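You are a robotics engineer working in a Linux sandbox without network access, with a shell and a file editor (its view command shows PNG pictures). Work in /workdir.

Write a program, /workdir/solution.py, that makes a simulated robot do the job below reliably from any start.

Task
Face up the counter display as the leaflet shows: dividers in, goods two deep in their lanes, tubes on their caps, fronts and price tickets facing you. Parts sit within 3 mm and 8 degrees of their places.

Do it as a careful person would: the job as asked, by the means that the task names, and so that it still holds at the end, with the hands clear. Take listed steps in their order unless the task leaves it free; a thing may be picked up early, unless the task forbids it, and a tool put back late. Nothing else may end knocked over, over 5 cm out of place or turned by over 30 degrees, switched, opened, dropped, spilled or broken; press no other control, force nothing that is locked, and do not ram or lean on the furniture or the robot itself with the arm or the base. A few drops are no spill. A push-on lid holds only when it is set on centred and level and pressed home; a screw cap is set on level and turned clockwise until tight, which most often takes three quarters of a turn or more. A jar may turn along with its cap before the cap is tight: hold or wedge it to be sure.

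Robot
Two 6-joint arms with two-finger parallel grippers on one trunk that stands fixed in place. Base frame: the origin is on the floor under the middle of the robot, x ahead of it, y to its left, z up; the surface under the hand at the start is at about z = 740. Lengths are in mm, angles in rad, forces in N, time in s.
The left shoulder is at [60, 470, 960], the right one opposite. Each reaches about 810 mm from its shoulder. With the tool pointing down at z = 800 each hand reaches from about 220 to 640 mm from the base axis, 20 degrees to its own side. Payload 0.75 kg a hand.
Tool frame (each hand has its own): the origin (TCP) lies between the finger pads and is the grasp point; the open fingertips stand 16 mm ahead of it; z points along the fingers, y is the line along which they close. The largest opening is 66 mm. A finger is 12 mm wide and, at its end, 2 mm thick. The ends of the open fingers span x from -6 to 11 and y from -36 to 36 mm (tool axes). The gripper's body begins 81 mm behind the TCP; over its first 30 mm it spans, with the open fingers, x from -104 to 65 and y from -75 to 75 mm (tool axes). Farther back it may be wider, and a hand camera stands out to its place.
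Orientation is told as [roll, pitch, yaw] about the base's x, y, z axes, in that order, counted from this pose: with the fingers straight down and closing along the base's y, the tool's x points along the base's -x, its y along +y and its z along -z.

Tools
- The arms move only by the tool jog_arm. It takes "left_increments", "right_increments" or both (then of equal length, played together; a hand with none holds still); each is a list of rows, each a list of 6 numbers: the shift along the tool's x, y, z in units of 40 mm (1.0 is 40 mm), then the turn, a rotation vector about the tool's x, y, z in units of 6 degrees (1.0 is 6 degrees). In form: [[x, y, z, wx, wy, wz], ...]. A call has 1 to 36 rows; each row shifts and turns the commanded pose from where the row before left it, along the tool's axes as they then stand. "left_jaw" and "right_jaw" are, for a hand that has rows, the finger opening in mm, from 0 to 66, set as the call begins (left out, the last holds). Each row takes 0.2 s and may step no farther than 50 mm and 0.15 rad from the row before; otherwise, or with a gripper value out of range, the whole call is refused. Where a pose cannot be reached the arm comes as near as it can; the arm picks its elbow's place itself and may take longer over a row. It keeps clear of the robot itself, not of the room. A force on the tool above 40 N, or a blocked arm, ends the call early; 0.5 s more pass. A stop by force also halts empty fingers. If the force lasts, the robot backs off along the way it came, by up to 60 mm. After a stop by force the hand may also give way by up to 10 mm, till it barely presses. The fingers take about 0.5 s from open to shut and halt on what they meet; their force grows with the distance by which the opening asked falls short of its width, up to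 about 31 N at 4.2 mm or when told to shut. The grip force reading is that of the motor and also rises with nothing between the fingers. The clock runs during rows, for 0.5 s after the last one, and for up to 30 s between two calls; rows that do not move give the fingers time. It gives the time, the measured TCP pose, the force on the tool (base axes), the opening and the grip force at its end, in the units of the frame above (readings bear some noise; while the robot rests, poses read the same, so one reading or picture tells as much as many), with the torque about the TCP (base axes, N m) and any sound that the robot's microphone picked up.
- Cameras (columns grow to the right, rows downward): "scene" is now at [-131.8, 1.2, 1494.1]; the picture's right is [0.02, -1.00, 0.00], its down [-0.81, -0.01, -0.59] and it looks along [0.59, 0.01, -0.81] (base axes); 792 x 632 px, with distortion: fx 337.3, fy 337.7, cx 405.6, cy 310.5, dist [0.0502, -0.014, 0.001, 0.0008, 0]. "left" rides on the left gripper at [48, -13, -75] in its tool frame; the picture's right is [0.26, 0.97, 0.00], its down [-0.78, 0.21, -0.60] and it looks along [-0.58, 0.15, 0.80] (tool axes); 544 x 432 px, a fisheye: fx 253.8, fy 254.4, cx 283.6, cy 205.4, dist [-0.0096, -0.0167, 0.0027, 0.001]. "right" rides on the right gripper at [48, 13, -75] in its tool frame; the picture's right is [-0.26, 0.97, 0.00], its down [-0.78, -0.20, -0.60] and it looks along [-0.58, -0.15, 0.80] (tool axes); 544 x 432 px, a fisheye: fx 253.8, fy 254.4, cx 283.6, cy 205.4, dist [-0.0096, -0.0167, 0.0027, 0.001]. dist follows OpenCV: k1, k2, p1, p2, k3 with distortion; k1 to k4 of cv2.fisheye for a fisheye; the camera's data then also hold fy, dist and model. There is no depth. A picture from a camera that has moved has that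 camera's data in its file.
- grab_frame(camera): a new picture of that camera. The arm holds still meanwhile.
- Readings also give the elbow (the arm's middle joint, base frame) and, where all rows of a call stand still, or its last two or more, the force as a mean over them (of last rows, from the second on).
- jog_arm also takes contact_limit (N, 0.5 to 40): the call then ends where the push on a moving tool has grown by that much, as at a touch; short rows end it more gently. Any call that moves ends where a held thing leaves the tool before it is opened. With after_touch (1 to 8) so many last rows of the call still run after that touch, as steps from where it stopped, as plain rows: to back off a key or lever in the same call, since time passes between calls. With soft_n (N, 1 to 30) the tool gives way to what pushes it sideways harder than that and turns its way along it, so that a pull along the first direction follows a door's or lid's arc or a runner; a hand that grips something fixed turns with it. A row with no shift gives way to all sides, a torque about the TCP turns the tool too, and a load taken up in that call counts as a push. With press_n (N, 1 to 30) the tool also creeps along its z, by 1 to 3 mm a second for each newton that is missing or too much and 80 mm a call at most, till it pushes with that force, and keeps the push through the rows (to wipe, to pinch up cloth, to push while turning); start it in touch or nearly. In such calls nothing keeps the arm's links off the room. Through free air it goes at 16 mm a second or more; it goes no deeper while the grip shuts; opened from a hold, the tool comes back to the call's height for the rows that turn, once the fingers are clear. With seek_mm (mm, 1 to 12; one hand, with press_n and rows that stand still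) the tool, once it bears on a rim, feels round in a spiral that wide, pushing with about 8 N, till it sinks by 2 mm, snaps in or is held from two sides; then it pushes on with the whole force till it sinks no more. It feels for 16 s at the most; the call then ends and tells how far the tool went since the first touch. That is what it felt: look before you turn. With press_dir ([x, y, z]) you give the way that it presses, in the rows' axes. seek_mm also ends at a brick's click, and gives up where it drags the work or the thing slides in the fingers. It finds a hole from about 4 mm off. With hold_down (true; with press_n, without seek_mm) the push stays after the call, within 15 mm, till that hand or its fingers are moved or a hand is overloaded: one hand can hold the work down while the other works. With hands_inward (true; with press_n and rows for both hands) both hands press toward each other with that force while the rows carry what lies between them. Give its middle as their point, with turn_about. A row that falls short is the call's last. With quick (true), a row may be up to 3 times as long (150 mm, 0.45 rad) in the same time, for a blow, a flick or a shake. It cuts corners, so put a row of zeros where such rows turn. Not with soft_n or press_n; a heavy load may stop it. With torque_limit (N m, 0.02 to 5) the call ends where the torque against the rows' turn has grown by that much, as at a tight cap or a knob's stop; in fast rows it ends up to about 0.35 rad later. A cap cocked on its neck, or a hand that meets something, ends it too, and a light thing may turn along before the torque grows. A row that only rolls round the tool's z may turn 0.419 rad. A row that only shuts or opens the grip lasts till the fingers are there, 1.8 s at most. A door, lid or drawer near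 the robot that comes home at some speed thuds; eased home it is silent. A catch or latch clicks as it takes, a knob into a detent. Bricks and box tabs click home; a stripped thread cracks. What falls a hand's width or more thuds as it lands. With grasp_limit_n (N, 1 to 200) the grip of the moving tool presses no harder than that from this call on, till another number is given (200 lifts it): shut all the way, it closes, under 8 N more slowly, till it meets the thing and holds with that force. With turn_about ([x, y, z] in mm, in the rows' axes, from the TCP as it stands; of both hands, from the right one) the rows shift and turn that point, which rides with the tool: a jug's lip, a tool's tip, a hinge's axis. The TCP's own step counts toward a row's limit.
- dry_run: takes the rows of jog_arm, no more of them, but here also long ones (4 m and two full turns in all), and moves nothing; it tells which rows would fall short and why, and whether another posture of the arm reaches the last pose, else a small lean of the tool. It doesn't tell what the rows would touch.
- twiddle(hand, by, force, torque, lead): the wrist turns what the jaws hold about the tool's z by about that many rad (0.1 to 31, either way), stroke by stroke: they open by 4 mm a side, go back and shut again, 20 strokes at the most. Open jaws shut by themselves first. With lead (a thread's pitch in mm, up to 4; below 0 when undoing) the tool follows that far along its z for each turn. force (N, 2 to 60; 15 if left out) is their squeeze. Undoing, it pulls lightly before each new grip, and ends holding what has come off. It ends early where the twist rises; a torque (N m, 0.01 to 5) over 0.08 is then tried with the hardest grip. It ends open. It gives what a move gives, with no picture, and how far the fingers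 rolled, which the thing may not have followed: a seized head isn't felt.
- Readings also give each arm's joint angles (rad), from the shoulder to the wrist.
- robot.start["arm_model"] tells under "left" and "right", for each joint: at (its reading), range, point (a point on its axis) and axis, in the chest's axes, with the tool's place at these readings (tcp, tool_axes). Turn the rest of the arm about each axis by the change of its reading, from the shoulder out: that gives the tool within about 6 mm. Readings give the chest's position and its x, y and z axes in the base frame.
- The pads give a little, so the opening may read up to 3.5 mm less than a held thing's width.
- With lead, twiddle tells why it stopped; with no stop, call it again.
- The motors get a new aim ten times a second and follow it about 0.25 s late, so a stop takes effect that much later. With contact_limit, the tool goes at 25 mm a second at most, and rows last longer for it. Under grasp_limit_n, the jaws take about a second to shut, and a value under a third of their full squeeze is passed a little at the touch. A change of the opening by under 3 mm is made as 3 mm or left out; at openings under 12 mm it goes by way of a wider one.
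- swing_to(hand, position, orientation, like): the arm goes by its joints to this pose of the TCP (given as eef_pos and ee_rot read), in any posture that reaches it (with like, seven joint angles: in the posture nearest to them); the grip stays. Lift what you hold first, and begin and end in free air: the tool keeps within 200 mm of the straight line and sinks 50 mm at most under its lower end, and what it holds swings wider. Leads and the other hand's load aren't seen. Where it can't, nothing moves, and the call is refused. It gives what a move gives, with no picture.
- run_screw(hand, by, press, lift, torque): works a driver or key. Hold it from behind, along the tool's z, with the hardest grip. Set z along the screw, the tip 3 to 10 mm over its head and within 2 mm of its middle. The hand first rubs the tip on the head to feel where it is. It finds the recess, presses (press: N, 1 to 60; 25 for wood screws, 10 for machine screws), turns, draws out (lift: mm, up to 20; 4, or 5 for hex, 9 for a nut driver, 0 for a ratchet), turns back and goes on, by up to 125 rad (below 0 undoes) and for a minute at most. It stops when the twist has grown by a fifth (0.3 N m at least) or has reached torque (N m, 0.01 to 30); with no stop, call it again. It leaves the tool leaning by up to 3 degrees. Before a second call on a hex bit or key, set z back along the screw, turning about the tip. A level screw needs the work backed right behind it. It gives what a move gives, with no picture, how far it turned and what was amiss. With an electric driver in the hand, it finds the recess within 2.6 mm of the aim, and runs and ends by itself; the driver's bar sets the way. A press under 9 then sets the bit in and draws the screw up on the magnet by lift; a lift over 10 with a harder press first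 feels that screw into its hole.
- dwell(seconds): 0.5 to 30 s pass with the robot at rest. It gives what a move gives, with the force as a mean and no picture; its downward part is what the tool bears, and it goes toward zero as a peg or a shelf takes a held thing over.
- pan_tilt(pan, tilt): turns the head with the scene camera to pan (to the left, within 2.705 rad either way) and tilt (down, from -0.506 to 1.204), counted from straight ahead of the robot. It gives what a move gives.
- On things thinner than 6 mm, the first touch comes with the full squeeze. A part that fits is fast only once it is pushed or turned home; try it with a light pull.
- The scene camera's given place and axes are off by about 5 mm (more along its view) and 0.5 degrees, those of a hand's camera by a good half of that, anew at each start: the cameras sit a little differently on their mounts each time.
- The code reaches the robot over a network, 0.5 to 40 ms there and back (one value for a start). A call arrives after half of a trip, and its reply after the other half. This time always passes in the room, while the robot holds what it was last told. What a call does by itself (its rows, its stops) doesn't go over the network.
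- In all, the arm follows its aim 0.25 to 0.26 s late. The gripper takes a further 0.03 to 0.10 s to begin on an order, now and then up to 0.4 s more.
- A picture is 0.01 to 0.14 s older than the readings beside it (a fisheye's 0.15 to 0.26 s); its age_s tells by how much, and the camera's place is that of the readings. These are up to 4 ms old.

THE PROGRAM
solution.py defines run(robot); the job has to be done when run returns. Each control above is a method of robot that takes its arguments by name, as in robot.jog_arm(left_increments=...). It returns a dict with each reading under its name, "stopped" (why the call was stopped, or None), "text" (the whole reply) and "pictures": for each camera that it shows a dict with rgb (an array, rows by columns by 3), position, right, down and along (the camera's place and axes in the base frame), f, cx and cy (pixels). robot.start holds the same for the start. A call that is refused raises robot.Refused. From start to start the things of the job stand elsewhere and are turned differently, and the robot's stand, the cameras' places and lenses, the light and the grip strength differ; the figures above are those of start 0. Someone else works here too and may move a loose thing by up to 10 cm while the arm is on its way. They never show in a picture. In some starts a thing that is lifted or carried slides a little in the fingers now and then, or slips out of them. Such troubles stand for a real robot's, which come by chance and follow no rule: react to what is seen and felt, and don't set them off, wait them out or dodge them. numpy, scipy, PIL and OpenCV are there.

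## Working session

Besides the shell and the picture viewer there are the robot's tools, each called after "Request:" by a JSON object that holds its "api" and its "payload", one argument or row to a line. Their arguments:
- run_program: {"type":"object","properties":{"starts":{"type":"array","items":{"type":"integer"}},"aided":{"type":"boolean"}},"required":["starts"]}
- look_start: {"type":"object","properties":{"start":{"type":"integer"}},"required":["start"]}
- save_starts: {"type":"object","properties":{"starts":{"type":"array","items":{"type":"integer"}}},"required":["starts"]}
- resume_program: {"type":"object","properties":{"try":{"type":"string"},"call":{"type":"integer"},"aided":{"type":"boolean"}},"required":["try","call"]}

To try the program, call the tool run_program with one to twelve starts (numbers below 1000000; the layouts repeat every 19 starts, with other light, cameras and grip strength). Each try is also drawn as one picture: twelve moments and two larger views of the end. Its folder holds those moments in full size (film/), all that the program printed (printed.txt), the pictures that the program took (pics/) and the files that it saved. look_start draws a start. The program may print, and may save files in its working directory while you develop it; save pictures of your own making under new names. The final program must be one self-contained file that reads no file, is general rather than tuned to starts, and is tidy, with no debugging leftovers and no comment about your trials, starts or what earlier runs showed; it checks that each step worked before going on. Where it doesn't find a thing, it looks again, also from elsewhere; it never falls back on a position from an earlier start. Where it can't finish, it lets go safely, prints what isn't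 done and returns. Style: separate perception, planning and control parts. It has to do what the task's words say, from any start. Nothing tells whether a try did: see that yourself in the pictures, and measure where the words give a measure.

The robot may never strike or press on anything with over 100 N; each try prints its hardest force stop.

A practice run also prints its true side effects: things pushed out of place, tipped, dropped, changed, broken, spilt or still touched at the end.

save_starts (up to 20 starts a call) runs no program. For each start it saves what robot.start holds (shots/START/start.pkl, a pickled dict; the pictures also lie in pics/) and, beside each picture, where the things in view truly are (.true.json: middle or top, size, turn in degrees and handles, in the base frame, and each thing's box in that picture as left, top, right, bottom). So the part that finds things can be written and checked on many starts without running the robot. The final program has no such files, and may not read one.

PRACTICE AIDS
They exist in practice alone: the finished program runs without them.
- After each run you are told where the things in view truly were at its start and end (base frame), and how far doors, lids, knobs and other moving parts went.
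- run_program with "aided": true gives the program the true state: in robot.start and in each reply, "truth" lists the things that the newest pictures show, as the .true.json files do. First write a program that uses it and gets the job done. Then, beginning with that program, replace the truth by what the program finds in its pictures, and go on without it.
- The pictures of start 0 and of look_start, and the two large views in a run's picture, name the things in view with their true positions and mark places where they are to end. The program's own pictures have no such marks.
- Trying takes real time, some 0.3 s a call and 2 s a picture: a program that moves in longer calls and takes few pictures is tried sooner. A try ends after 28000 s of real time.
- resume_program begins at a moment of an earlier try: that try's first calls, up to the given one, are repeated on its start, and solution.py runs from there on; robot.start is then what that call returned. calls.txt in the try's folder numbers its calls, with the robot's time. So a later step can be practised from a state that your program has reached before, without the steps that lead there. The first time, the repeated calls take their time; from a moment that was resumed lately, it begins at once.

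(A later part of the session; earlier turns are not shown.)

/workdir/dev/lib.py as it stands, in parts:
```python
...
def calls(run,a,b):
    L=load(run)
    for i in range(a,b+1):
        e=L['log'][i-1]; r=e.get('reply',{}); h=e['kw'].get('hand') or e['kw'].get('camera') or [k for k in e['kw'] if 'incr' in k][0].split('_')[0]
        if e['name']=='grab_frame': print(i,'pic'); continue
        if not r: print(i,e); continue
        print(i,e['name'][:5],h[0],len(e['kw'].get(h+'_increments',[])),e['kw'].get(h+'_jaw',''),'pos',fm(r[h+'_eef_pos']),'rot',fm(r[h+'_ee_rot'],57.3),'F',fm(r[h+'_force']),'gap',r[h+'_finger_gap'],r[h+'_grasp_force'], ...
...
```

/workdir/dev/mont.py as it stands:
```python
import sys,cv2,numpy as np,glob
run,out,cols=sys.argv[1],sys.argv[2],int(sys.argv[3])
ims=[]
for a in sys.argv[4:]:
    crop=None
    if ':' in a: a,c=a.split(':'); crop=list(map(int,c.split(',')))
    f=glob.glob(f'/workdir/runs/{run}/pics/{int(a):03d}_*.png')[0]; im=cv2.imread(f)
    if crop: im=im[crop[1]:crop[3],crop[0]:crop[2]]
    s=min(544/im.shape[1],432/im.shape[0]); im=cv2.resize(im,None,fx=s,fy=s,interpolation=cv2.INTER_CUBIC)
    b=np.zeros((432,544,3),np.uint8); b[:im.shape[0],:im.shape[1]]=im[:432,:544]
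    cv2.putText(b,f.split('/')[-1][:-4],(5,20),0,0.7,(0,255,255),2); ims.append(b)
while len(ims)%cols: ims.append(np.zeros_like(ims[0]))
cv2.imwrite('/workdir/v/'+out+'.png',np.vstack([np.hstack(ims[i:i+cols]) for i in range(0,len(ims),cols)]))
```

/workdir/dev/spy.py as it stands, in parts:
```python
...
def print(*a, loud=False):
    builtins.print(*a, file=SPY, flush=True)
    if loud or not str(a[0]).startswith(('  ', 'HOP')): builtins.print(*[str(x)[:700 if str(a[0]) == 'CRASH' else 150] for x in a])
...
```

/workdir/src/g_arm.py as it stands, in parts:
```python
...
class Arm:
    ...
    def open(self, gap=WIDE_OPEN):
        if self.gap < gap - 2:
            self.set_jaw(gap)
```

Request:
{"api": "run_program", "payload": {
  "starts": [102,103,104,105,106,107,108,109]
}}

```text
start 102: the program ran to its end; ended at 2256 s after 987 calls; force stops 0; side effects: none; picture: runs/039_start102/film.png
truly, at the start (base frame, mm): lane divider middle [407.0, -48.0, 767.0], turned -170.0 degrees; lane divider middle [305.0, -153.0, 767.0], turned -1.0 degrees; lane divider middle [308.0, -427.0, 767.0], turned 4.0 degrees; orange tube middle [420.0, 177.0, 835.0], turned -123.0 degrees; orange tube middle [667.0, -560.0, 835.0], turned 36.0 degrees; orange price ticket middle [358.0, -428.0, 770.0], turned -90.0 degrees; navy tube middle [618.0, -336.0, 840.0], turned 8.0 degrees; navy tube middle [574.0, 149.0, 840.0], turned -134.0 degrees; blue price ticket middle [358.0, -258.0, 770.0], turned -90.0 degrees; white tube middle [316.0, -34.0, 825.0], turned 61.0 degrees; white tube middle [447.0, -568.0, 825.0], turned -34.0 degrees; white price ticket middle [358.0, -173.0, 770.0], turned -90.0 degrees; green serum box middle [669.0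, -418.0, 807.0], turned 80.0 degrees; green serum box middle [604.0, -5.0, 807.0], turned -122.0 degrees; green price ticket middle [358.0, -343.0, 770.0], turned -90.0 degrees
truly, at the end (base frame, mm): lane divider middle [525.0, -380.0, 787.0], turned 90.0 degrees; lane divider middle [525.0, -220.0, 787.0], turned 90.0 degrees; lane divider middle [525.0, -300.0, 787.0], turned 90.0 degrees; orange tube middle [493.0, -179.0, 865.0], turned -90.0 degrees; orange tube middle [550.0, -180.0, 865.0], turned -88.0 degrees; orange price ticket middle [358.0, -428.0, 770.0], turned -90.0 degrees; navy tube middle [551.0, -260.0, 870.0], turned -85.0 degrees; navy tube middle [494.0, -259.0, 870.0], turned -90.0 degrees; blue price ticket middle [354.0, -257.0, 770.0], turned -90.0 degrees; white tube middle [401.0, -306.0, 758.0], turned -179.0 degrees; white tube middle [550.0, -340.0, 855.0], turned -87.0 degrees; white price ticket middle [358.0, -173.0, 770.0], turned -90.0 degrees; green serum box middle [495.0, -421.0, 837.0], turned -90.0 degrees; green serum box middle [551.0, -419.0, 837.0], turned -90.0 degrees; green price ticket middle [358.0, -343.0, 770.0], turned -90.0 degrees
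Trying anew, for the right arm was stopped: stopped in row 8 (right hand): the held thing left the tool; the commanded pose is now the measured one.
Not done: front of lane 3 has no white tube; slot 1 has no orange price ticket; slot 2 has no blue price ticket; slot 3 has no white price ticket; slot 4 has no green price ticket.

start 103: the program ran to its end; ended at 2095 s after 936 calls; force stops 0; side effects: none; picture: runs/039_start103/film.png
truly, at the start (base frame, mm): lane divider middle [491.0, 211.0, 767.0], turned -21.0 degrees; lane divider middle [355.0, -346.0, 767.0], turned -169.0 degrees; lane divider middle [455.0, -134.0, 767.0], turned -174.0 degrees; orange tube middle [406.0, 313.0, 835.0], turned -131.0 degrees; orange tube middle [503.0, -378.0, 835.0], turned -86.0 degrees; orange price ticket middle [408.0, -178.0, 770.0], turned -90.0 degrees; navy tube middle [677.0, -203.0, 840.0], turned 24.0 degrees; navy tube middle [674.0, 74.0, 840.0], turned 151.0 degrees; blue price ticket middle [408.0, -8.0, 770.0], turned -90.0 degrees; white tube middle [672.0, 183.0, 825.0], turned -115.0 degrees; white tube middle [664.0, -316.0, 825.0], turned -5.0 degrees; white price ticket middle [408.0, 77.0, 770.0], turned -90.0 degrees; green serum box middle [417.0, -475.0, 807.0], turned -4.0 degrees; green serum box middle [573.0, 290.0, 807.0], turned 152.0 degrees; green price ticket middle [408.0, -93.0, 770.0], turned -90.0 degrees
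truly, at the end (base frame, mm): lane divider middle [575.0, 29.0, 787.0], turned -90.0 degrees; lane divider middle [576.0, -129.0, 787.0], turned -90.0 degrees; lane divider middle [576.0, -50.0, 787.0], turned 90.0 degrees; orange tube middle [601.0, 70.0, 865.0], turned -91.0 degrees; orange tube middle [545.0, 70.0, 865.0], turned -92.0 degrees; orange price ticket middle [490.0, 71.0, 784.0], turned -90.0 degrees; navy tube middle [545.0, -10.0, 870.0], turned -91.0 degrees; navy tube middle [601.0, -11.0, 870.0], turned -89.0 degrees; blue price ticket middle [490.0, -11.0, 784.0], turned -90.0 degrees; white tube middle [544.0, -89.0, 855.0], turned -89.0 degrees; white tube middle [600.0, -90.0, 855.0], turned -90.0 degrees; white price ticket middle [490.0, -90.0, 784.0], turned -90.0 degrees; green serum box middle [600.0, -169.0, 837.0], turned -90.0 degrees; green serum box middle [544.0, -170.0, 837.0], turned -90.0 degrees; green price ticket middle [490.0, -171.0, 784.0], turned -90.0 degrees
The display is faced up.

start 104: the program ran to its end; ended at 2716 s after 1309 calls; force stops 0; side effects: none; picture: runs/039_start104/film.png
truly, at the start (base frame, mm): lane divider middle [400.0, -101.0, 767.0], turned 165.0 degrees; lane divider middle [314.0, -121.0, 767.0], turned 158.0 degrees; lane divider middle [393.0, -337.0, 767.0], turned 118.0 degrees; orange tube middle [313.0, 355.0, 835.0], turned -140.0 degrees; orange tube middle [294.0, -305.0, 835.0], turned -82.0 degrees; orange price ticket middle [358.0, -228.0, 770.0], turned -90.0 degrees; navy tube middle [664.0, -250.0, 840.0], turned 16.0 degrees; navy tube middle [434.0, 315.0, 840.0], turned -137.0 degrees; blue price ticket middle [358.0, -58.0,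 770.0], turned -90.0 degrees; white tube middle [533.0, 172.0, 825.0], turned 21.0 degrees; white tube middle [562.0, -376.0, 825.0], turned -27.0 degrees; white price ticket middle [358.0, 27.0, 770.0], turned -90.0 degrees; green serum box middle [409.0, -471.0, 807.0], turned -173.0 degrees; green serum box middle [294.0, 153.0, 807.0], turned -47.0 degrees; green price ticket middle [358.0, -143.0, 770.0], turned -90.0 degrees
truly, at the end (base frame, mm): lane divider middle [525.0, -20.0, 787.0], turned 90.0 degrees; lane divider middle [526.0, -101.0, 787.0], turned -90.0 degrees; lane divider middle [526.0, -180.0, 787.0], turned -90.0 degrees; orange tube middle [552.0, 20.0, 865.0], turned -89.0 degrees; orange tube middle [493.0, 20.0, 865.0], turned -89.0 degrees; orange price ticket middle [440.0, 19.0, 784.0], turned -90.0 degrees; navy tube middle [551.0, -59.0, 870.0], turned -88.0 degrees; navy tube middle [495.0, -60.0, 870.0], turned -90.0 degrees; blue price ticket middle [440.0, -60.0, 784.0], turned -90.0 degrees; white tube middle [492.0, -139.0, 855.0], turned -90.0 degrees; white tube middle [550.0, -140.0, 855.0], turned -87.0 degrees; white price ticket middle [440.0, -140.0, 784.0], turned -90.0 degrees; green serum box middle [550.0, -219.0, 837.0], turned -90.0 degrees; green serum box middle [494.0, -221.0, 837.0], turned -90.0 degrees; green price ticket middle [440.0, -220.0, 784.0], turned -90.0 degrees
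Trying anew, for the blue price ticket does not go in.
The display is faced up.

start 105: the program ran to its end; ended at 2314 s after 1062 calls; force stops 0; side effects: none; picture: runs/039_start105/film.png
truly, at the start (base frame, mm): lane divider middle [333.0, -71.0, 767.0], turned -4.0 degrees; lane divider middle [299.0, -265.0, 767.0], turned -176.0 degrees; lane divider middle [355.0, -198.0, 767.0], turned 7.0 degrees; orange tube middle [708.0, 257.0, 835.0], turned -3.0 degrees; orange tube middle [395.0, -431.0, 835.0], turned 32.0 degrees; orange price ticket middle [408.0, -178.0, 770.0], turned -90.0 degrees; navy tube middle [384.0, -334.0, 840.0], turned -90.0 degrees; navy tube middle [442.0, 453.0, 840.0], turned 108.0 degrees; blue price ticket middle [408.0, -8.0, 770.0], turned -90.0 degrees; white tube middle [454.0, 221.0, 825.0], turned -114.0 degrees; white tube middle [537.0, -360.0, 825.0], turned 50.0 degrees; white price ticket middle [408.0, 77.0, 770.0], turned -90.0 degrees; green serum box middle [654.0, -399.0, 807.0], turned 45.0 degrees; green serum box middle [548.0, 393.0, 807.0], turned -105.0 degrees; green price ticket middle [408.0, -93.0, 770.0], turned -90.0 degrees
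truly, at the end (base frame, mm): lane divider middle [576.0, 30.0, 787.0], turned 90.0 degrees; lane divider middle [576.0, -129.0, 787.0], turned -90.0 degrees; lane divider middle [575.0, -49.0, 787.0], turned 90.0 degrees; orange tube middle [545.0, 70.0, 865.0], turned -90.0 degrees; orange tube middle [601.0, 69.0, 865.0], turned -90.0 degrees; orange price ticket middle [490.0, 70.0, 784.0], turned -90.0 degrees; navy tube middle [545.0, -10.0, 870.0], turned -90.0 degrees; navy tube middle [602.0, -9.0, 870.0], turned -91.0 degrees; blue price ticket middle [490.0, -10.0, 784.0], turned -90.0 degrees; white tube middle [545.0, -90.0, 855.0], turned -89.0 degrees; white tube middle [600.0, -90.0, 855.0], turned -92.0 degrees; white price ticket middle [490.0, -89.0, 784.0], turned -90.0 degrees; green serum box middle [601.0, -170.0, 837.0], turned -90.0 degrees; green serum box middle [545.0, -170.0, 837.0], turned -90.0 degrees; green price ticket middle [490.0, -170.0, 784.0], turned -90.0 degrees
Trying anew, for the right arm was stopped: stopped in row 7 (right hand): the held thing left the tool; the commanded pose is now the measured one.
Trying anew, for the left arm was stopped: stopped in row 6 (left hand): the held thing left the tool; the commanded pose is now the measured one.
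Trying anew, for the left arm was stopped: stopped in row 7 (left hand): the held thing left the tool; the commanded pose is now the measured one.
The display is faced up.

start 106: the program ran to its end; ended at 2338 s after 1069 calls; force stops 0; side effects: none; picture: runs/039_start106/film.png
truly, at the start (base frame, mm): lane divider middle [355.0, 55.0, 767.0], turned 10.0 degrees; lane divider middle [344.0, -104.0, 767.0], turned -27.0 degrees; lane divider middle [412.0, -278.0, 767.0], turned -69.0 degrees; orange tube middle [545.0, 149.0, 835.0], turned 155.0 degrees; orange tube middle [617.0, -394.0, 835.0], turned 126.0 degrees; orange price ticket middle [408.0, -178.0, 770.0], turned -90.0 degrees; navy tube middle [611.0, -300.0, 840.0], turned -163.0 degrees; navy tube middle [610.0, 342.0, 840.0], turned 115.0 degrees; blue price ticket middle [408.0, -8.0, 770.0], turned -90.0 degrees; white tube middle [628.0, 242.0, 825.0], turned 11.0 degrees; white tube middle [392.0, -356.0, 825.0], turned -87.0 degrees; white price ticket middle [408.0, 77.0, 770.0], turned -90.0 degrees; green serum box middle [525.0, -450.0, 807.0], turned 69.0 degrees; green serum box middle [445.0, 375.0, 807.0], turned 51.0 degrees; green price ticket middle [408.0, -93.0, 770.0], turned -90.0 degrees
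truly, at the end (base frame, mm): lane divider middle [576.0, 30.0, 787.0], turned 90.0 degrees; lane divider middle [576.0, -130.0, 787.0], turned 90.0 degrees; lane divider middle [575.0, -49.0, 787.0], turned 90.0 degrees; orange tube middle [601.0, 70.0, 865.0], turned -90.0 degrees; orange tube middle [544.0, 70.0, 865.0], turned -90.0 degrees; orange price ticket middle [490.0, 70.0, 784.0], turned -90.0 degrees; navy tube middle [545.0, -10.0, 870.0], turned -89.0 degrees; navy tube middle [602.0, -10.0, 870.0], turned -90.0 degrees; blue price ticket middle [490.0, -10.0, 784.0], turned -90.0 degrees; white tube middle [543.0, -90.0, 855.0], turned -84.0 degrees; white tube middle [600.0, -90.0, 855.0], turned -88.0 degrees; white price ticket middle [490.0, -89.0, 784.0], turned -90.0 degrees; green serum box middle [601.0, -170.0, 837.0], turned -90.0 degrees; green serum box middle [545.0, -169.0, 837.0], turned -90.0 degrees; green price ticket middle [490.0, -169.0, 784.0], turned -90.0 degrees
The display is faced up.

start 107: the program ran to its end; ended at 1939 s after 876 calls; force stops 0; side effects: none; picture: runs/039_start107/film.png
truly, at the start (base frame, mm): lane divider middle [293.0, 123.0, 767.0], turned -30.0 degrees; lane divider middle [269.0, -79.0, 767.0], turned -10.0 degrees; lane divider middle [354.0, -407.0, 767.0], turned -43.0 degrees; orange tube middle [355.0, 231.0, 835.0], turned -100.0 degrees; orange tube middle [517.0, -398.0, 835.0], turned -169.0 degrees; orange price ticket middle [358.0, -227.0, 770.0], turned -90.0 degrees; navy tube middle [615.0, -267.0, 840.0], turned -142.0 degrees; navy tube middle [515.0, 379.0, 840.0], turned -115.0 degrees; blue price ticket middle [358.0, -57.0, 770.0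], turned -90.0 degrees; white tube middle [503.0, 199.0, 825.0], turned 145.0 degrees; white tube middle [422.0, -287.0, 825.0], turned 98.0 degrees; white price ticket middle [358.0, 28.0, 770.0], turned -90.0 degrees; green serum box middle [400.0, -171.0, 807.0], turned -173.0 degrees; green serum box middle [660.0, 168.0, 807.0], turned 140.0 degrees; green price ticket middle [358.0, -142.0, 770.0], turned -90.0 degrees
truly, at the end (base frame, mm): lane divider middle [526.0, -100.0, 787.0], turned -90.0 degrees; lane divider middle [526.0, -180.0, 787.0], turned -90.0 degrees; lane divider middle [526.0, -19.0, 787.0], turned -90.0 degrees; orange tube middle [551.0, 19.0, 865.0], turned -89.0 degrees; orange tube middle [493.0, 19.0, 865.0], turned -90.0 degrees; orange price ticket middle [440.0, 20.0, 784.0], turned -90.0 degrees; navy tube middle [494.0, -59.0, 870.0], turned -90.0 degrees; navy tube middle [552.0, -60.0, 870.0], turned -89.0 degrees; blue price ticket middle [440.0, -60.0, 784.0], turned -90.0 degrees; white tube middle [494.0, -141.0, 855.0], turned -91.0 degrees; white tube middle [551.0, -141.0, 855.0], turned -90.0 degrees; white price ticket middle [440.0, -140.0, 784.0], turned -90.0 degrees; green serum box middle [552.0, -220.0, 837.0], turned -90.0 degrees; green serum box middle [495.0, -219.0, 837.0], turned -90.0 degrees; green price ticket middle [440.0, -220.0, 784.0], turned -90.0 degrees
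The display is faced up.

start 108: the program ran to its end; ended at 2348 s after 1089 calls; force stops 0; side effects: none; picture: runs/039_start108/film.png
truly, at the start (base frame, mm): lane divider middle [455.0, 200.0, 767.0], turned -17.0 degrees; lane divider middle [328.0, 69.0, 767.0], turned -31.0 degrees; lane divider middle [370.0, -185.0, 767.0], turned 178.0 degrees; orange tube middle [526.0, 473.0, 835.0], turned 123.0 degrees; orange tube middle [559.0, -200.0, 835.0], turned -109.0 degrees; orange price ticket middle [408.0, -78.0, 770.0], turned -90.0 degrees; navy tube middle [379.0, -327.0, 840.0], turned 45.0 degrees; navy tube middle [583.0, 269.0, 840.0], turned -125.0 degrees; blue price ticket middle [408.0, 92.0, 770.0], turned -90.0 degrees; white tube middle [682.0, 284.0, 825.0], turned -162.0 degrees; white tube middle [496.0, -311.0, 825.0], turned 21.0 degrees; white price ticket middle [408.0, 177.0, 770.0], turned -90.0 degrees; green serum box middle [538.0, -462.0, 807.0], turned -175.0 degrees; green serum box middle [346.0, 481.0, 807.0], turned -149.0 degrees; green price ticket middle [408.0, 7.0, 770.0], turned -90.0 degrees
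truly, at the end (base frame, mm): lane divider middle [575.0, 49.0, 787.0], turned 90.0 degrees; lane divider middle [576.0, 130.0, 787.0], turned -90.0 degrees; lane divider middle [575.0, -30.0, 787.0], turned -90.0 degrees; orange tube middle [602.0, 170.0, 865.0], turned -87.0 degrees; orange tube middle [544.0, 169.0, 865.0], turned -90.0 degrees; orange price ticket middle [490.0, 170.0, 784.0], turned -90.0 degrees; navy tube middle [543.0, 90.0, 870.0], turned -91.0 degrees; navy tube middle [601.0, 90.0, 870.0], turned -90.0 degrees; blue price ticket middle [490.0, 91.0, 784.0], turned -90.0 degrees; white tube middle [544.0, 10.0, 855.0], turned -89.0 degrees; white tube middle [601.0, 9.0, 855.0], turned -90.0 degrees; white price ticket middle [490.0, 10.0, 784.0], turned -90.0 degrees; green serum box middle [601.0, -70.0, 837.0], turned -90.0 degrees; green serum box middle [545.0, -70.0, 837.0], turned -90.0 degrees; green price ticket middle [490.0, -70.0, 784.0], turned -90.0 degrees
The display is faced up.

start 109: the program ran to its end; ended at 2594 s after 1193 calls; force stops 0; side effects: none; picture: runs/039_start109/film.png
truly, at the start (base frame, mm): lane divider middle [536.0, 406.0, 767.0], turned 130.0 degrees; lane divider middle [291.0, 82.0, 767.0], turned 25.0 degrees; lane divider middle [365.0, -164.0, 767.0], turned -166.0 degrees; orange tube middle [353.0, 437.0, 835.0], turned -172.0 degrees; orange tube middle [621.0, -229.0, 835.0], turned 38.0 degrees; orange price ticket middle [358.0, -27.0, 770.0], turned -90.0 degrees; navy tube middle [498.0, -350.0, 840.0], turned -27.0 degrees; navy tube middle [285.0, 573.0, 840.0], turned 114.0 degrees; blue price ticket middle [358.0, 143.0, 770.0], turned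 -90.0 degrees; white tube middle [698.0, 303.0, 825.0], turned 32.0 degrees; white tube middle [643.0, -80.0, 825.0], turned -113.0 degrees; white price ticket middle [358.0, 228.0, 770.0], turned -90.0 degrees; green serum box middle [360.0, -301.0, 807.0], turned 75.0 degrees; green serum box middle [482.0, 584.0, 807.0], turned 166.0 degrees; green price ticket middle [358.0, 58.0, 770.0], turned -90.0 degrees
truly, at the end (base frame, mm): lane divider middle [526.0, 180.0, 787.0], turned 90.0 degrees; lane divider middle [526.0, 100.0, 787.0], turned -90.0 degrees; lane divider middle [528.0, 21.0, 792.0], turned -90.0 degrees; orange tube middle [552.0, 221.0, 865.0], turned -90.0 degrees; orange tube middle [494.0, 220.0, 865.0], turned -90.0 degrees; orange price ticket middle [440.0, 221.0, 784.0], turned -90.0 degrees; navy tube middle [494.0, 141.0, 870.0], turned -90.0 degrees; navy tube middle [550.0, 139.0, 870.0], turned -90.0 degrees; blue price ticket middle [440.0, 141.0, 784.0], turned -90.0 degrees; white tube middle [551.0, 60.0, 855.0], turned -90.0 degrees; white tube middle [494.0, 59.0, 855.0], turned -90.0 degrees; white price ticket middle [440.0, 61.0, 784.0], turned -90.0 degrees; green serum box middle [495.0, -19.0, 837.0], turned -90.0 degrees; green serum box middle [551.0, -19.0, 837.0], turned -90.0 degrees; green price ticket middle [440.0, -19.0, 784.0], turned -90.0 degrees
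Trying anew, for the white tube has moved.
The display is faced up.
```

View /workdir/runs/039_start109/film.png

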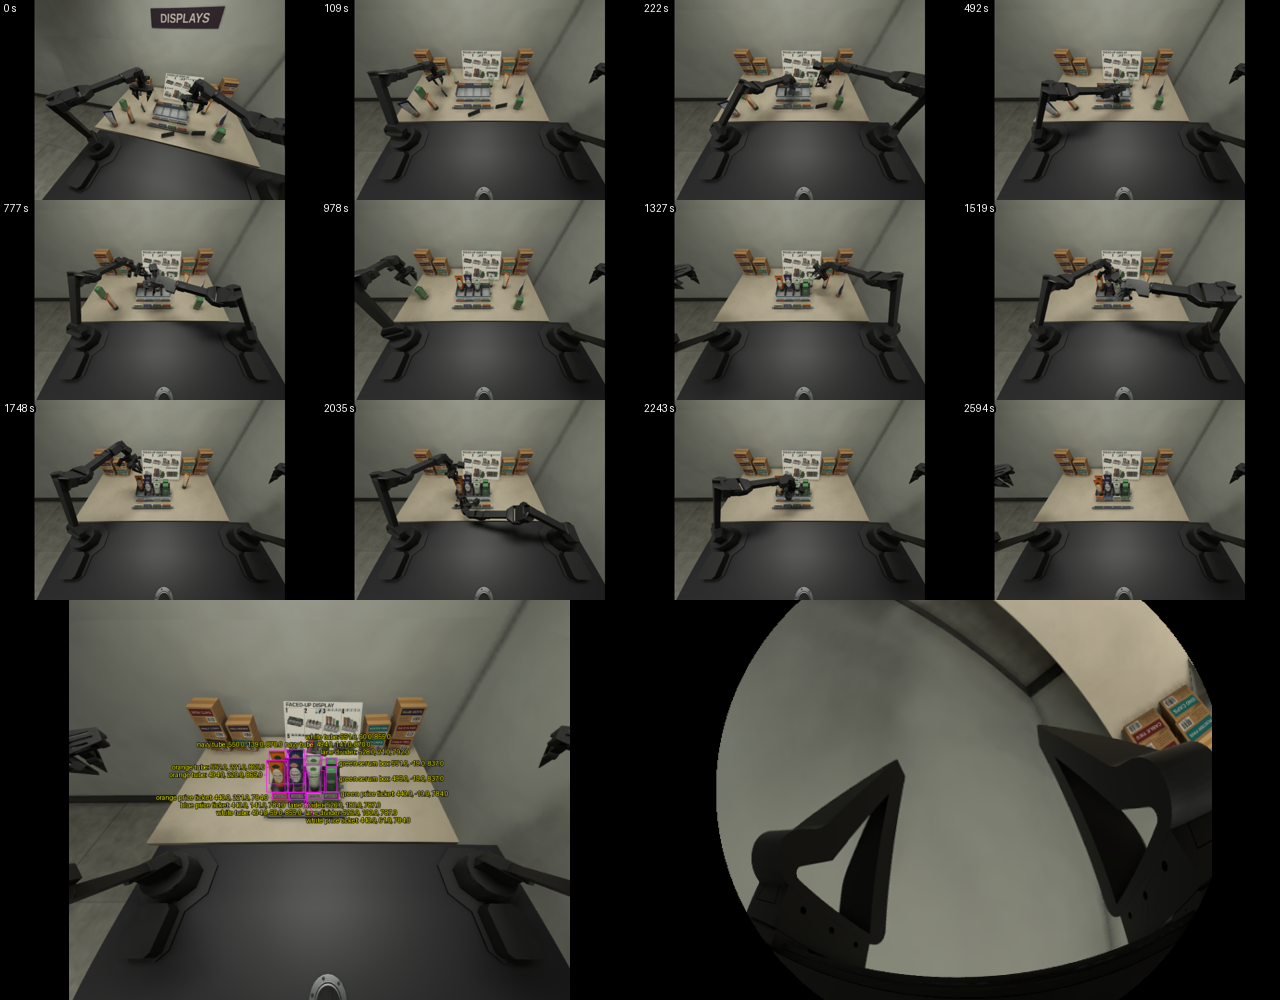

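View /workdir/runs/039_start102/film.png

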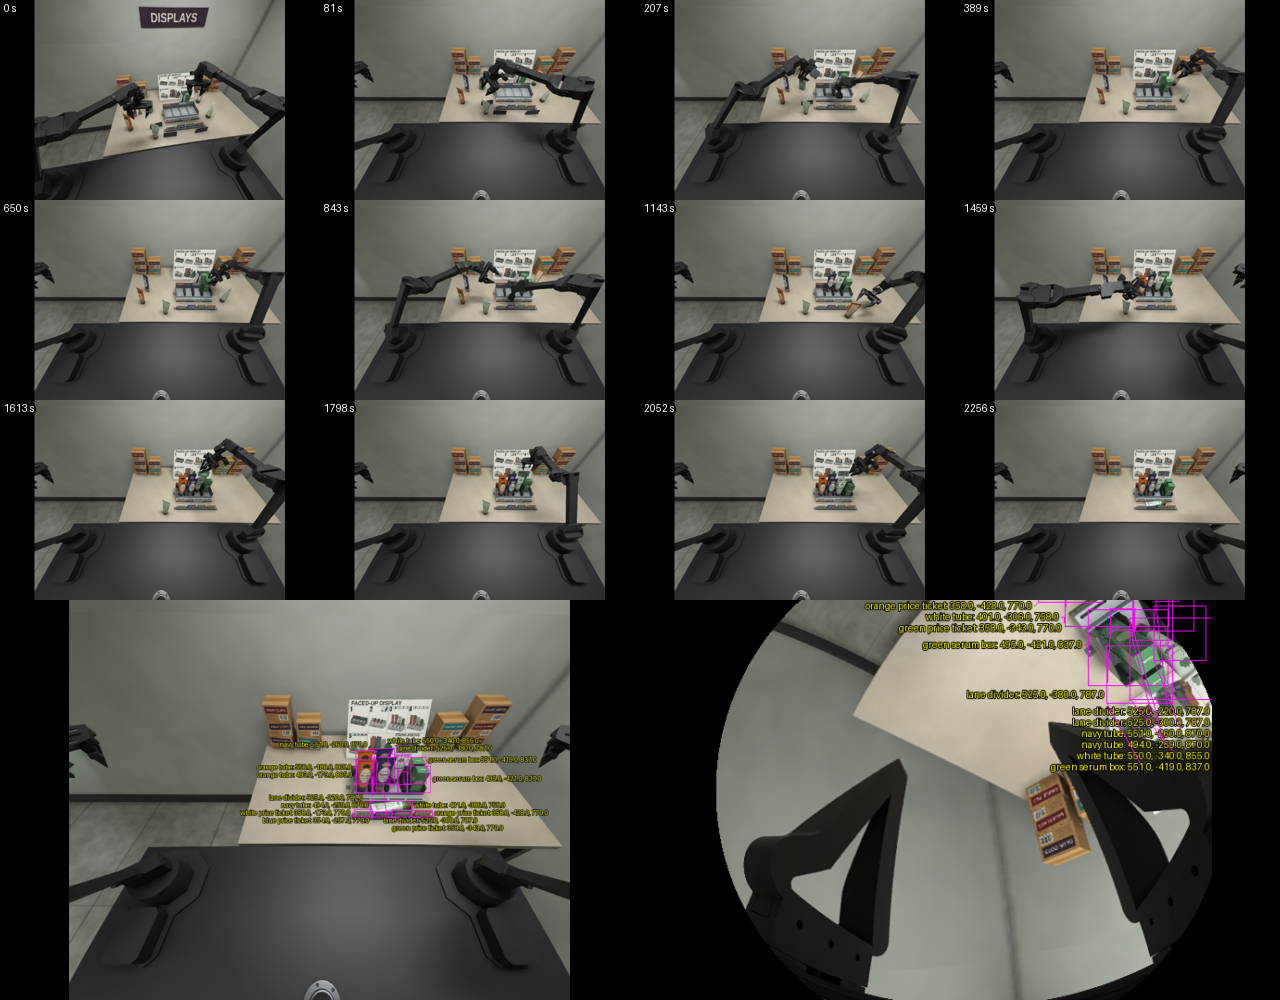

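```bash
cd /workdir; python - <<'EOF'
L=[l.split() for l in open('/workdir/runs/039_start109/calls.txt')]
import glob,os
p=sorted((int(os.path.basename(f).split('_')[0]),os.path.basename(f)[:-4]) for f in glob.glob('/workdir/runs/039_start109/pics/*.png')); p=[x for x in p if x[0]>0]; k=0; s=''
for prev,l in zip(L,L[1:300]):
    if l[-1]=='grab_frame': s+=' [%s=%s]'%(l[0],p[k][1][:p[k][1].index('_')+2]); k+=1
    else: s+=' %.1f'%(float(l[1])-float(prev[1]))
print(s)
EOF
```

```text
 3.9 0.7 5.6 1.1 [6=008_s] 5.9 [8=011_l] 5.3 5.4 [11=016_r] 10.5 [13=019_r] 4.5 [15=021_r] 5.6 [17=024_r] 4.9 3.2 [20=028_l] 5.2 [22=031_l] 4.9 [24=033_l] 4.5 [26=036_l] 4.0 2.3 [29=040_l] 3.9 [31=042_l] 4.4 [33=045_l] 6.2 3.4 [36=049_r] 4.9 3.3 4.6 [40=055_s] [41=056_l] 3.3 [43=058_l] 3.2 1.5 1.5 2.3 2.9 2.7 3.1 8.0 [52=070_l] [53=071_r] 4.7 [55=073_l] [56=074_r] 3.1 1.5 [59=078_l] [60=079_r] 3.0 2.5 [63=082_l] [64=083_r] 2.7 2.7 [67=087_l] [68=088_r] 3.6 [70=090_l] [71=091_r] 9.7 3.9 [74=095_s] [75=096_l] 3.5 [77=098_l] 2.1 2.6 1.5 1.5 2.5 2.9 3.7 3.9 5.7 [87=110_l] [88=111_r] 4.3 [90=114_l] [91=115_r] 3.1 [93=117_l] [94=118_r] 2.5 2.3 [97=122_l] [98=123_r] 2.4 2.8 [101=126_l] [102=127_r] 3.2 [104=129_l] [105=130_r] 2.3 7.8 1.3 4.0 [110=137_s] [111=138_r] 3.4 [113=140_r] 2.9 1.5 1.5 2.3 2.9 2.4 4.4 2.1 6.9 1.5 [124=153_r] [125=154_l] 3.8 [127=156_r] [128=157_l] 3.1 1.6 1.5 1.5 1.5 1.5 1.6 [136=166_r] [137=167_l] 2.7 1.5 1.6 1.5 1.5 1.5 1.5 1.5 1.5 [147=178_r] [148=179_l] 2.0 1.5 1.5 1.5 [153=184_r] [154=185_l] 2.6 2.5 [157=188_r] [158=189_l] 3.3 2.2 1.5 1.5 1.5 1.5 1.5 1.6 1.5 1.5 [169=201_r] [170=202_l] 2.3 2.6 [173=206_r] [174=207_l] 1.9 2.7 [177=210_r] [178=211_l] 3.3 [180=213_r] [181=214_l] 7.1 7.8 3.1 1.5 [186=220_r] 5.1 [188=222_r] 6.0 6.4 7.7 2.2 [193=228_s] [194=229_l] 3.9 [196=231_l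] 3.4 1.5 1.5 2.3 3.0 6.2 6.8 [204=240_l] [205=241_r] 5.1 [207=243_l] [208=244_r] 3.2 1.6 1.5 1.5 1.5 1.5 [215=252_l] [216=253_r] 3.1 2.3 [219=256_l] [220=257_r] 2.9 1.5 2.8 [224=261_l] [225=262_r] 3.4 [227=264_l] [228=265_r] 8.3 2.3 7.8 3.7 1.5 [234=272_s] [235=273_l] 3.5 [237=275_l] 3.1 1.5 2.3 2.9 2.3 2.1 5.7 [245=283_l] [246=284_r] 4.7 [248=287_l] [249=288_r] 3.3 1.5 1.6 1.5 [254=293_l] [255=294_r] 3.0 2.3 1.5 [259=298_l] [260=299_r] 3.0 2.0 2.3 2.7 [265=304_l] [266=305_r] 3.1 [268=308_l] [269=309_r] 3.4 5.6 5.5 [273=313_s] [274=314_l] 3.1 [276=316_l] 2.7 1.5 2.3 2.9 7.6 2.5 6.6 [284=324_l] [285=325_r] 9.2 7.9 2.3 2.8 [290=331_l] 3.7 [292=333_l] 2.5 2.1 1.9 2.7 [297=339_l] 5.4 [299=341_l] 7.5
```

```bash
cd /workdir; python dev/mont.py 039_start109 m1 3 178 179 188 189 206 207 210 211 213 214 220 222; python - <<'EOF'
L=[l.split() for l in open('/workdir/runs/039_start102/calls.txt')]
import glob,os
p=sorted((int(os.path.basename(f).split('_')[0]),os.path.basename(f)[:-4]) for f in glob.glob('/workdir/runs/039_start102/pics/*.png')); p=[x for x in p if x[0]>0]; k=0; s=''
for prev,l in zip(L,L[1:]):
    if l[-1]=='grab_frame':
        if int(l[0])>880: s+=' [%s=%s]'%(l[0],p[k][1][:p[k][1].index('_')+2])
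        k+=1
    elif int(l[0])>880: s+=' %s%.1f'%('S'*(l[-1]=='swing_to'),float(l[1])-float(prev[1]))
print(s)
EOF
```

```text
 [881=936_r] 2.7 2.5 1.5 1.6 2.3 2.9 10.8 2.3 6.6 3.7 [892=947_r] [893=948_l] 6.8 [895=950_r] [896=951_l] 4.1 1.5 [899=954_r] [900=955_l] 3.6 2.1 1.5 1.6 [905=960_r] [906=961_l] 2.8 [908=963_r] [909=964_l] 3.4 1.6 2.7 [913=968_r] [914=969_l] 5.8 [916=971_r] [917=972_l] 9.2 3.3 2.8 [921=977_s] [922=978_r] 4.0 [924=980_r] 4.4 1.6 2.3 2.5 S0.7 2.8 2.2 1.7 [933=989_r] 9.0 [935=991_s] 5.9 [937=993_r] 7.1 [939=995_r] 9.1 [941=997_r] 6.8 [943=999_r] 4.8 [945=1001_r] 5.4 4.1 [948=1004_r] 3.6 4.0 [951=1007_r] 5.7 2.3 [954=1010_r] 14.4 [956=1012_r] 9.6 [958=1014_r] 7.6 [960=1016_r] 7.8 [962=1018_r] 8.5 [964=1020_s] 6.3 [966=1022_r] 6.7 [968=1024_r] 6.1 [970=1026_r] 6.6 [972=1028_r] 4.1 [974=1030_r] 4.5 [976=1032_r] 3.7 [978=1034_r] 6.8 [980=1036_r] 6.4 [982=1038_r] 5.3 [984=1040_r] 3.9 [986=1042_r] 5.2
```

View /workdir/v/m1.png

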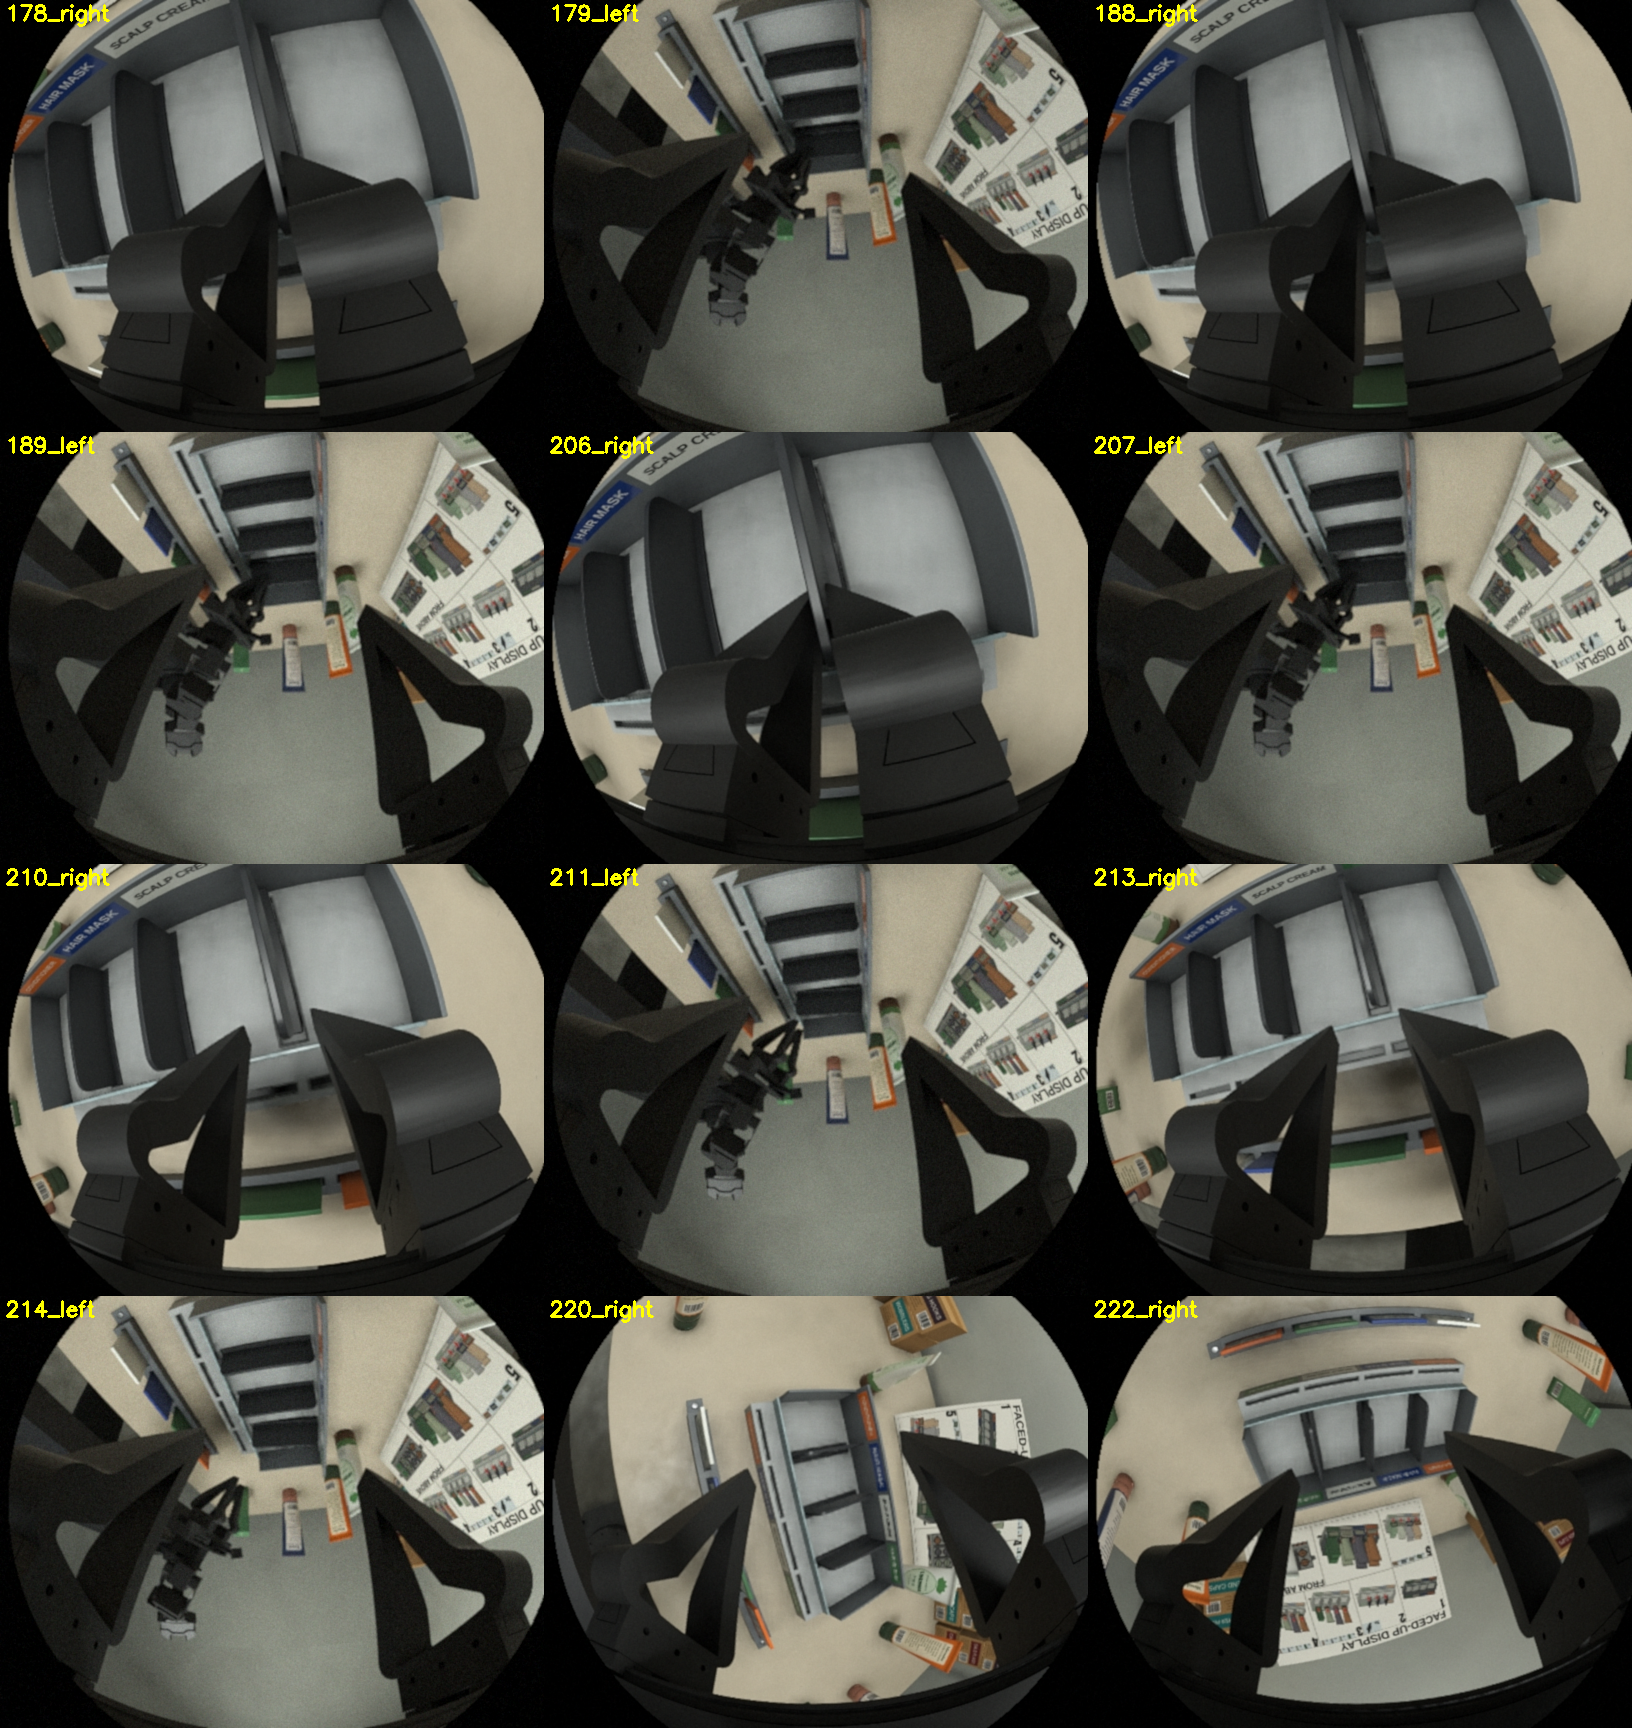

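```bash
cd /workdir; python dev/mont.py 039_start102 m1 3 972 978 980 989 991 993 995 997 1004; python dev/mont.py 039_start109 m2 3 211:180,0,400,175 214:180,0,400,175 220:180,80,420,340
```

```text
(no output)
```

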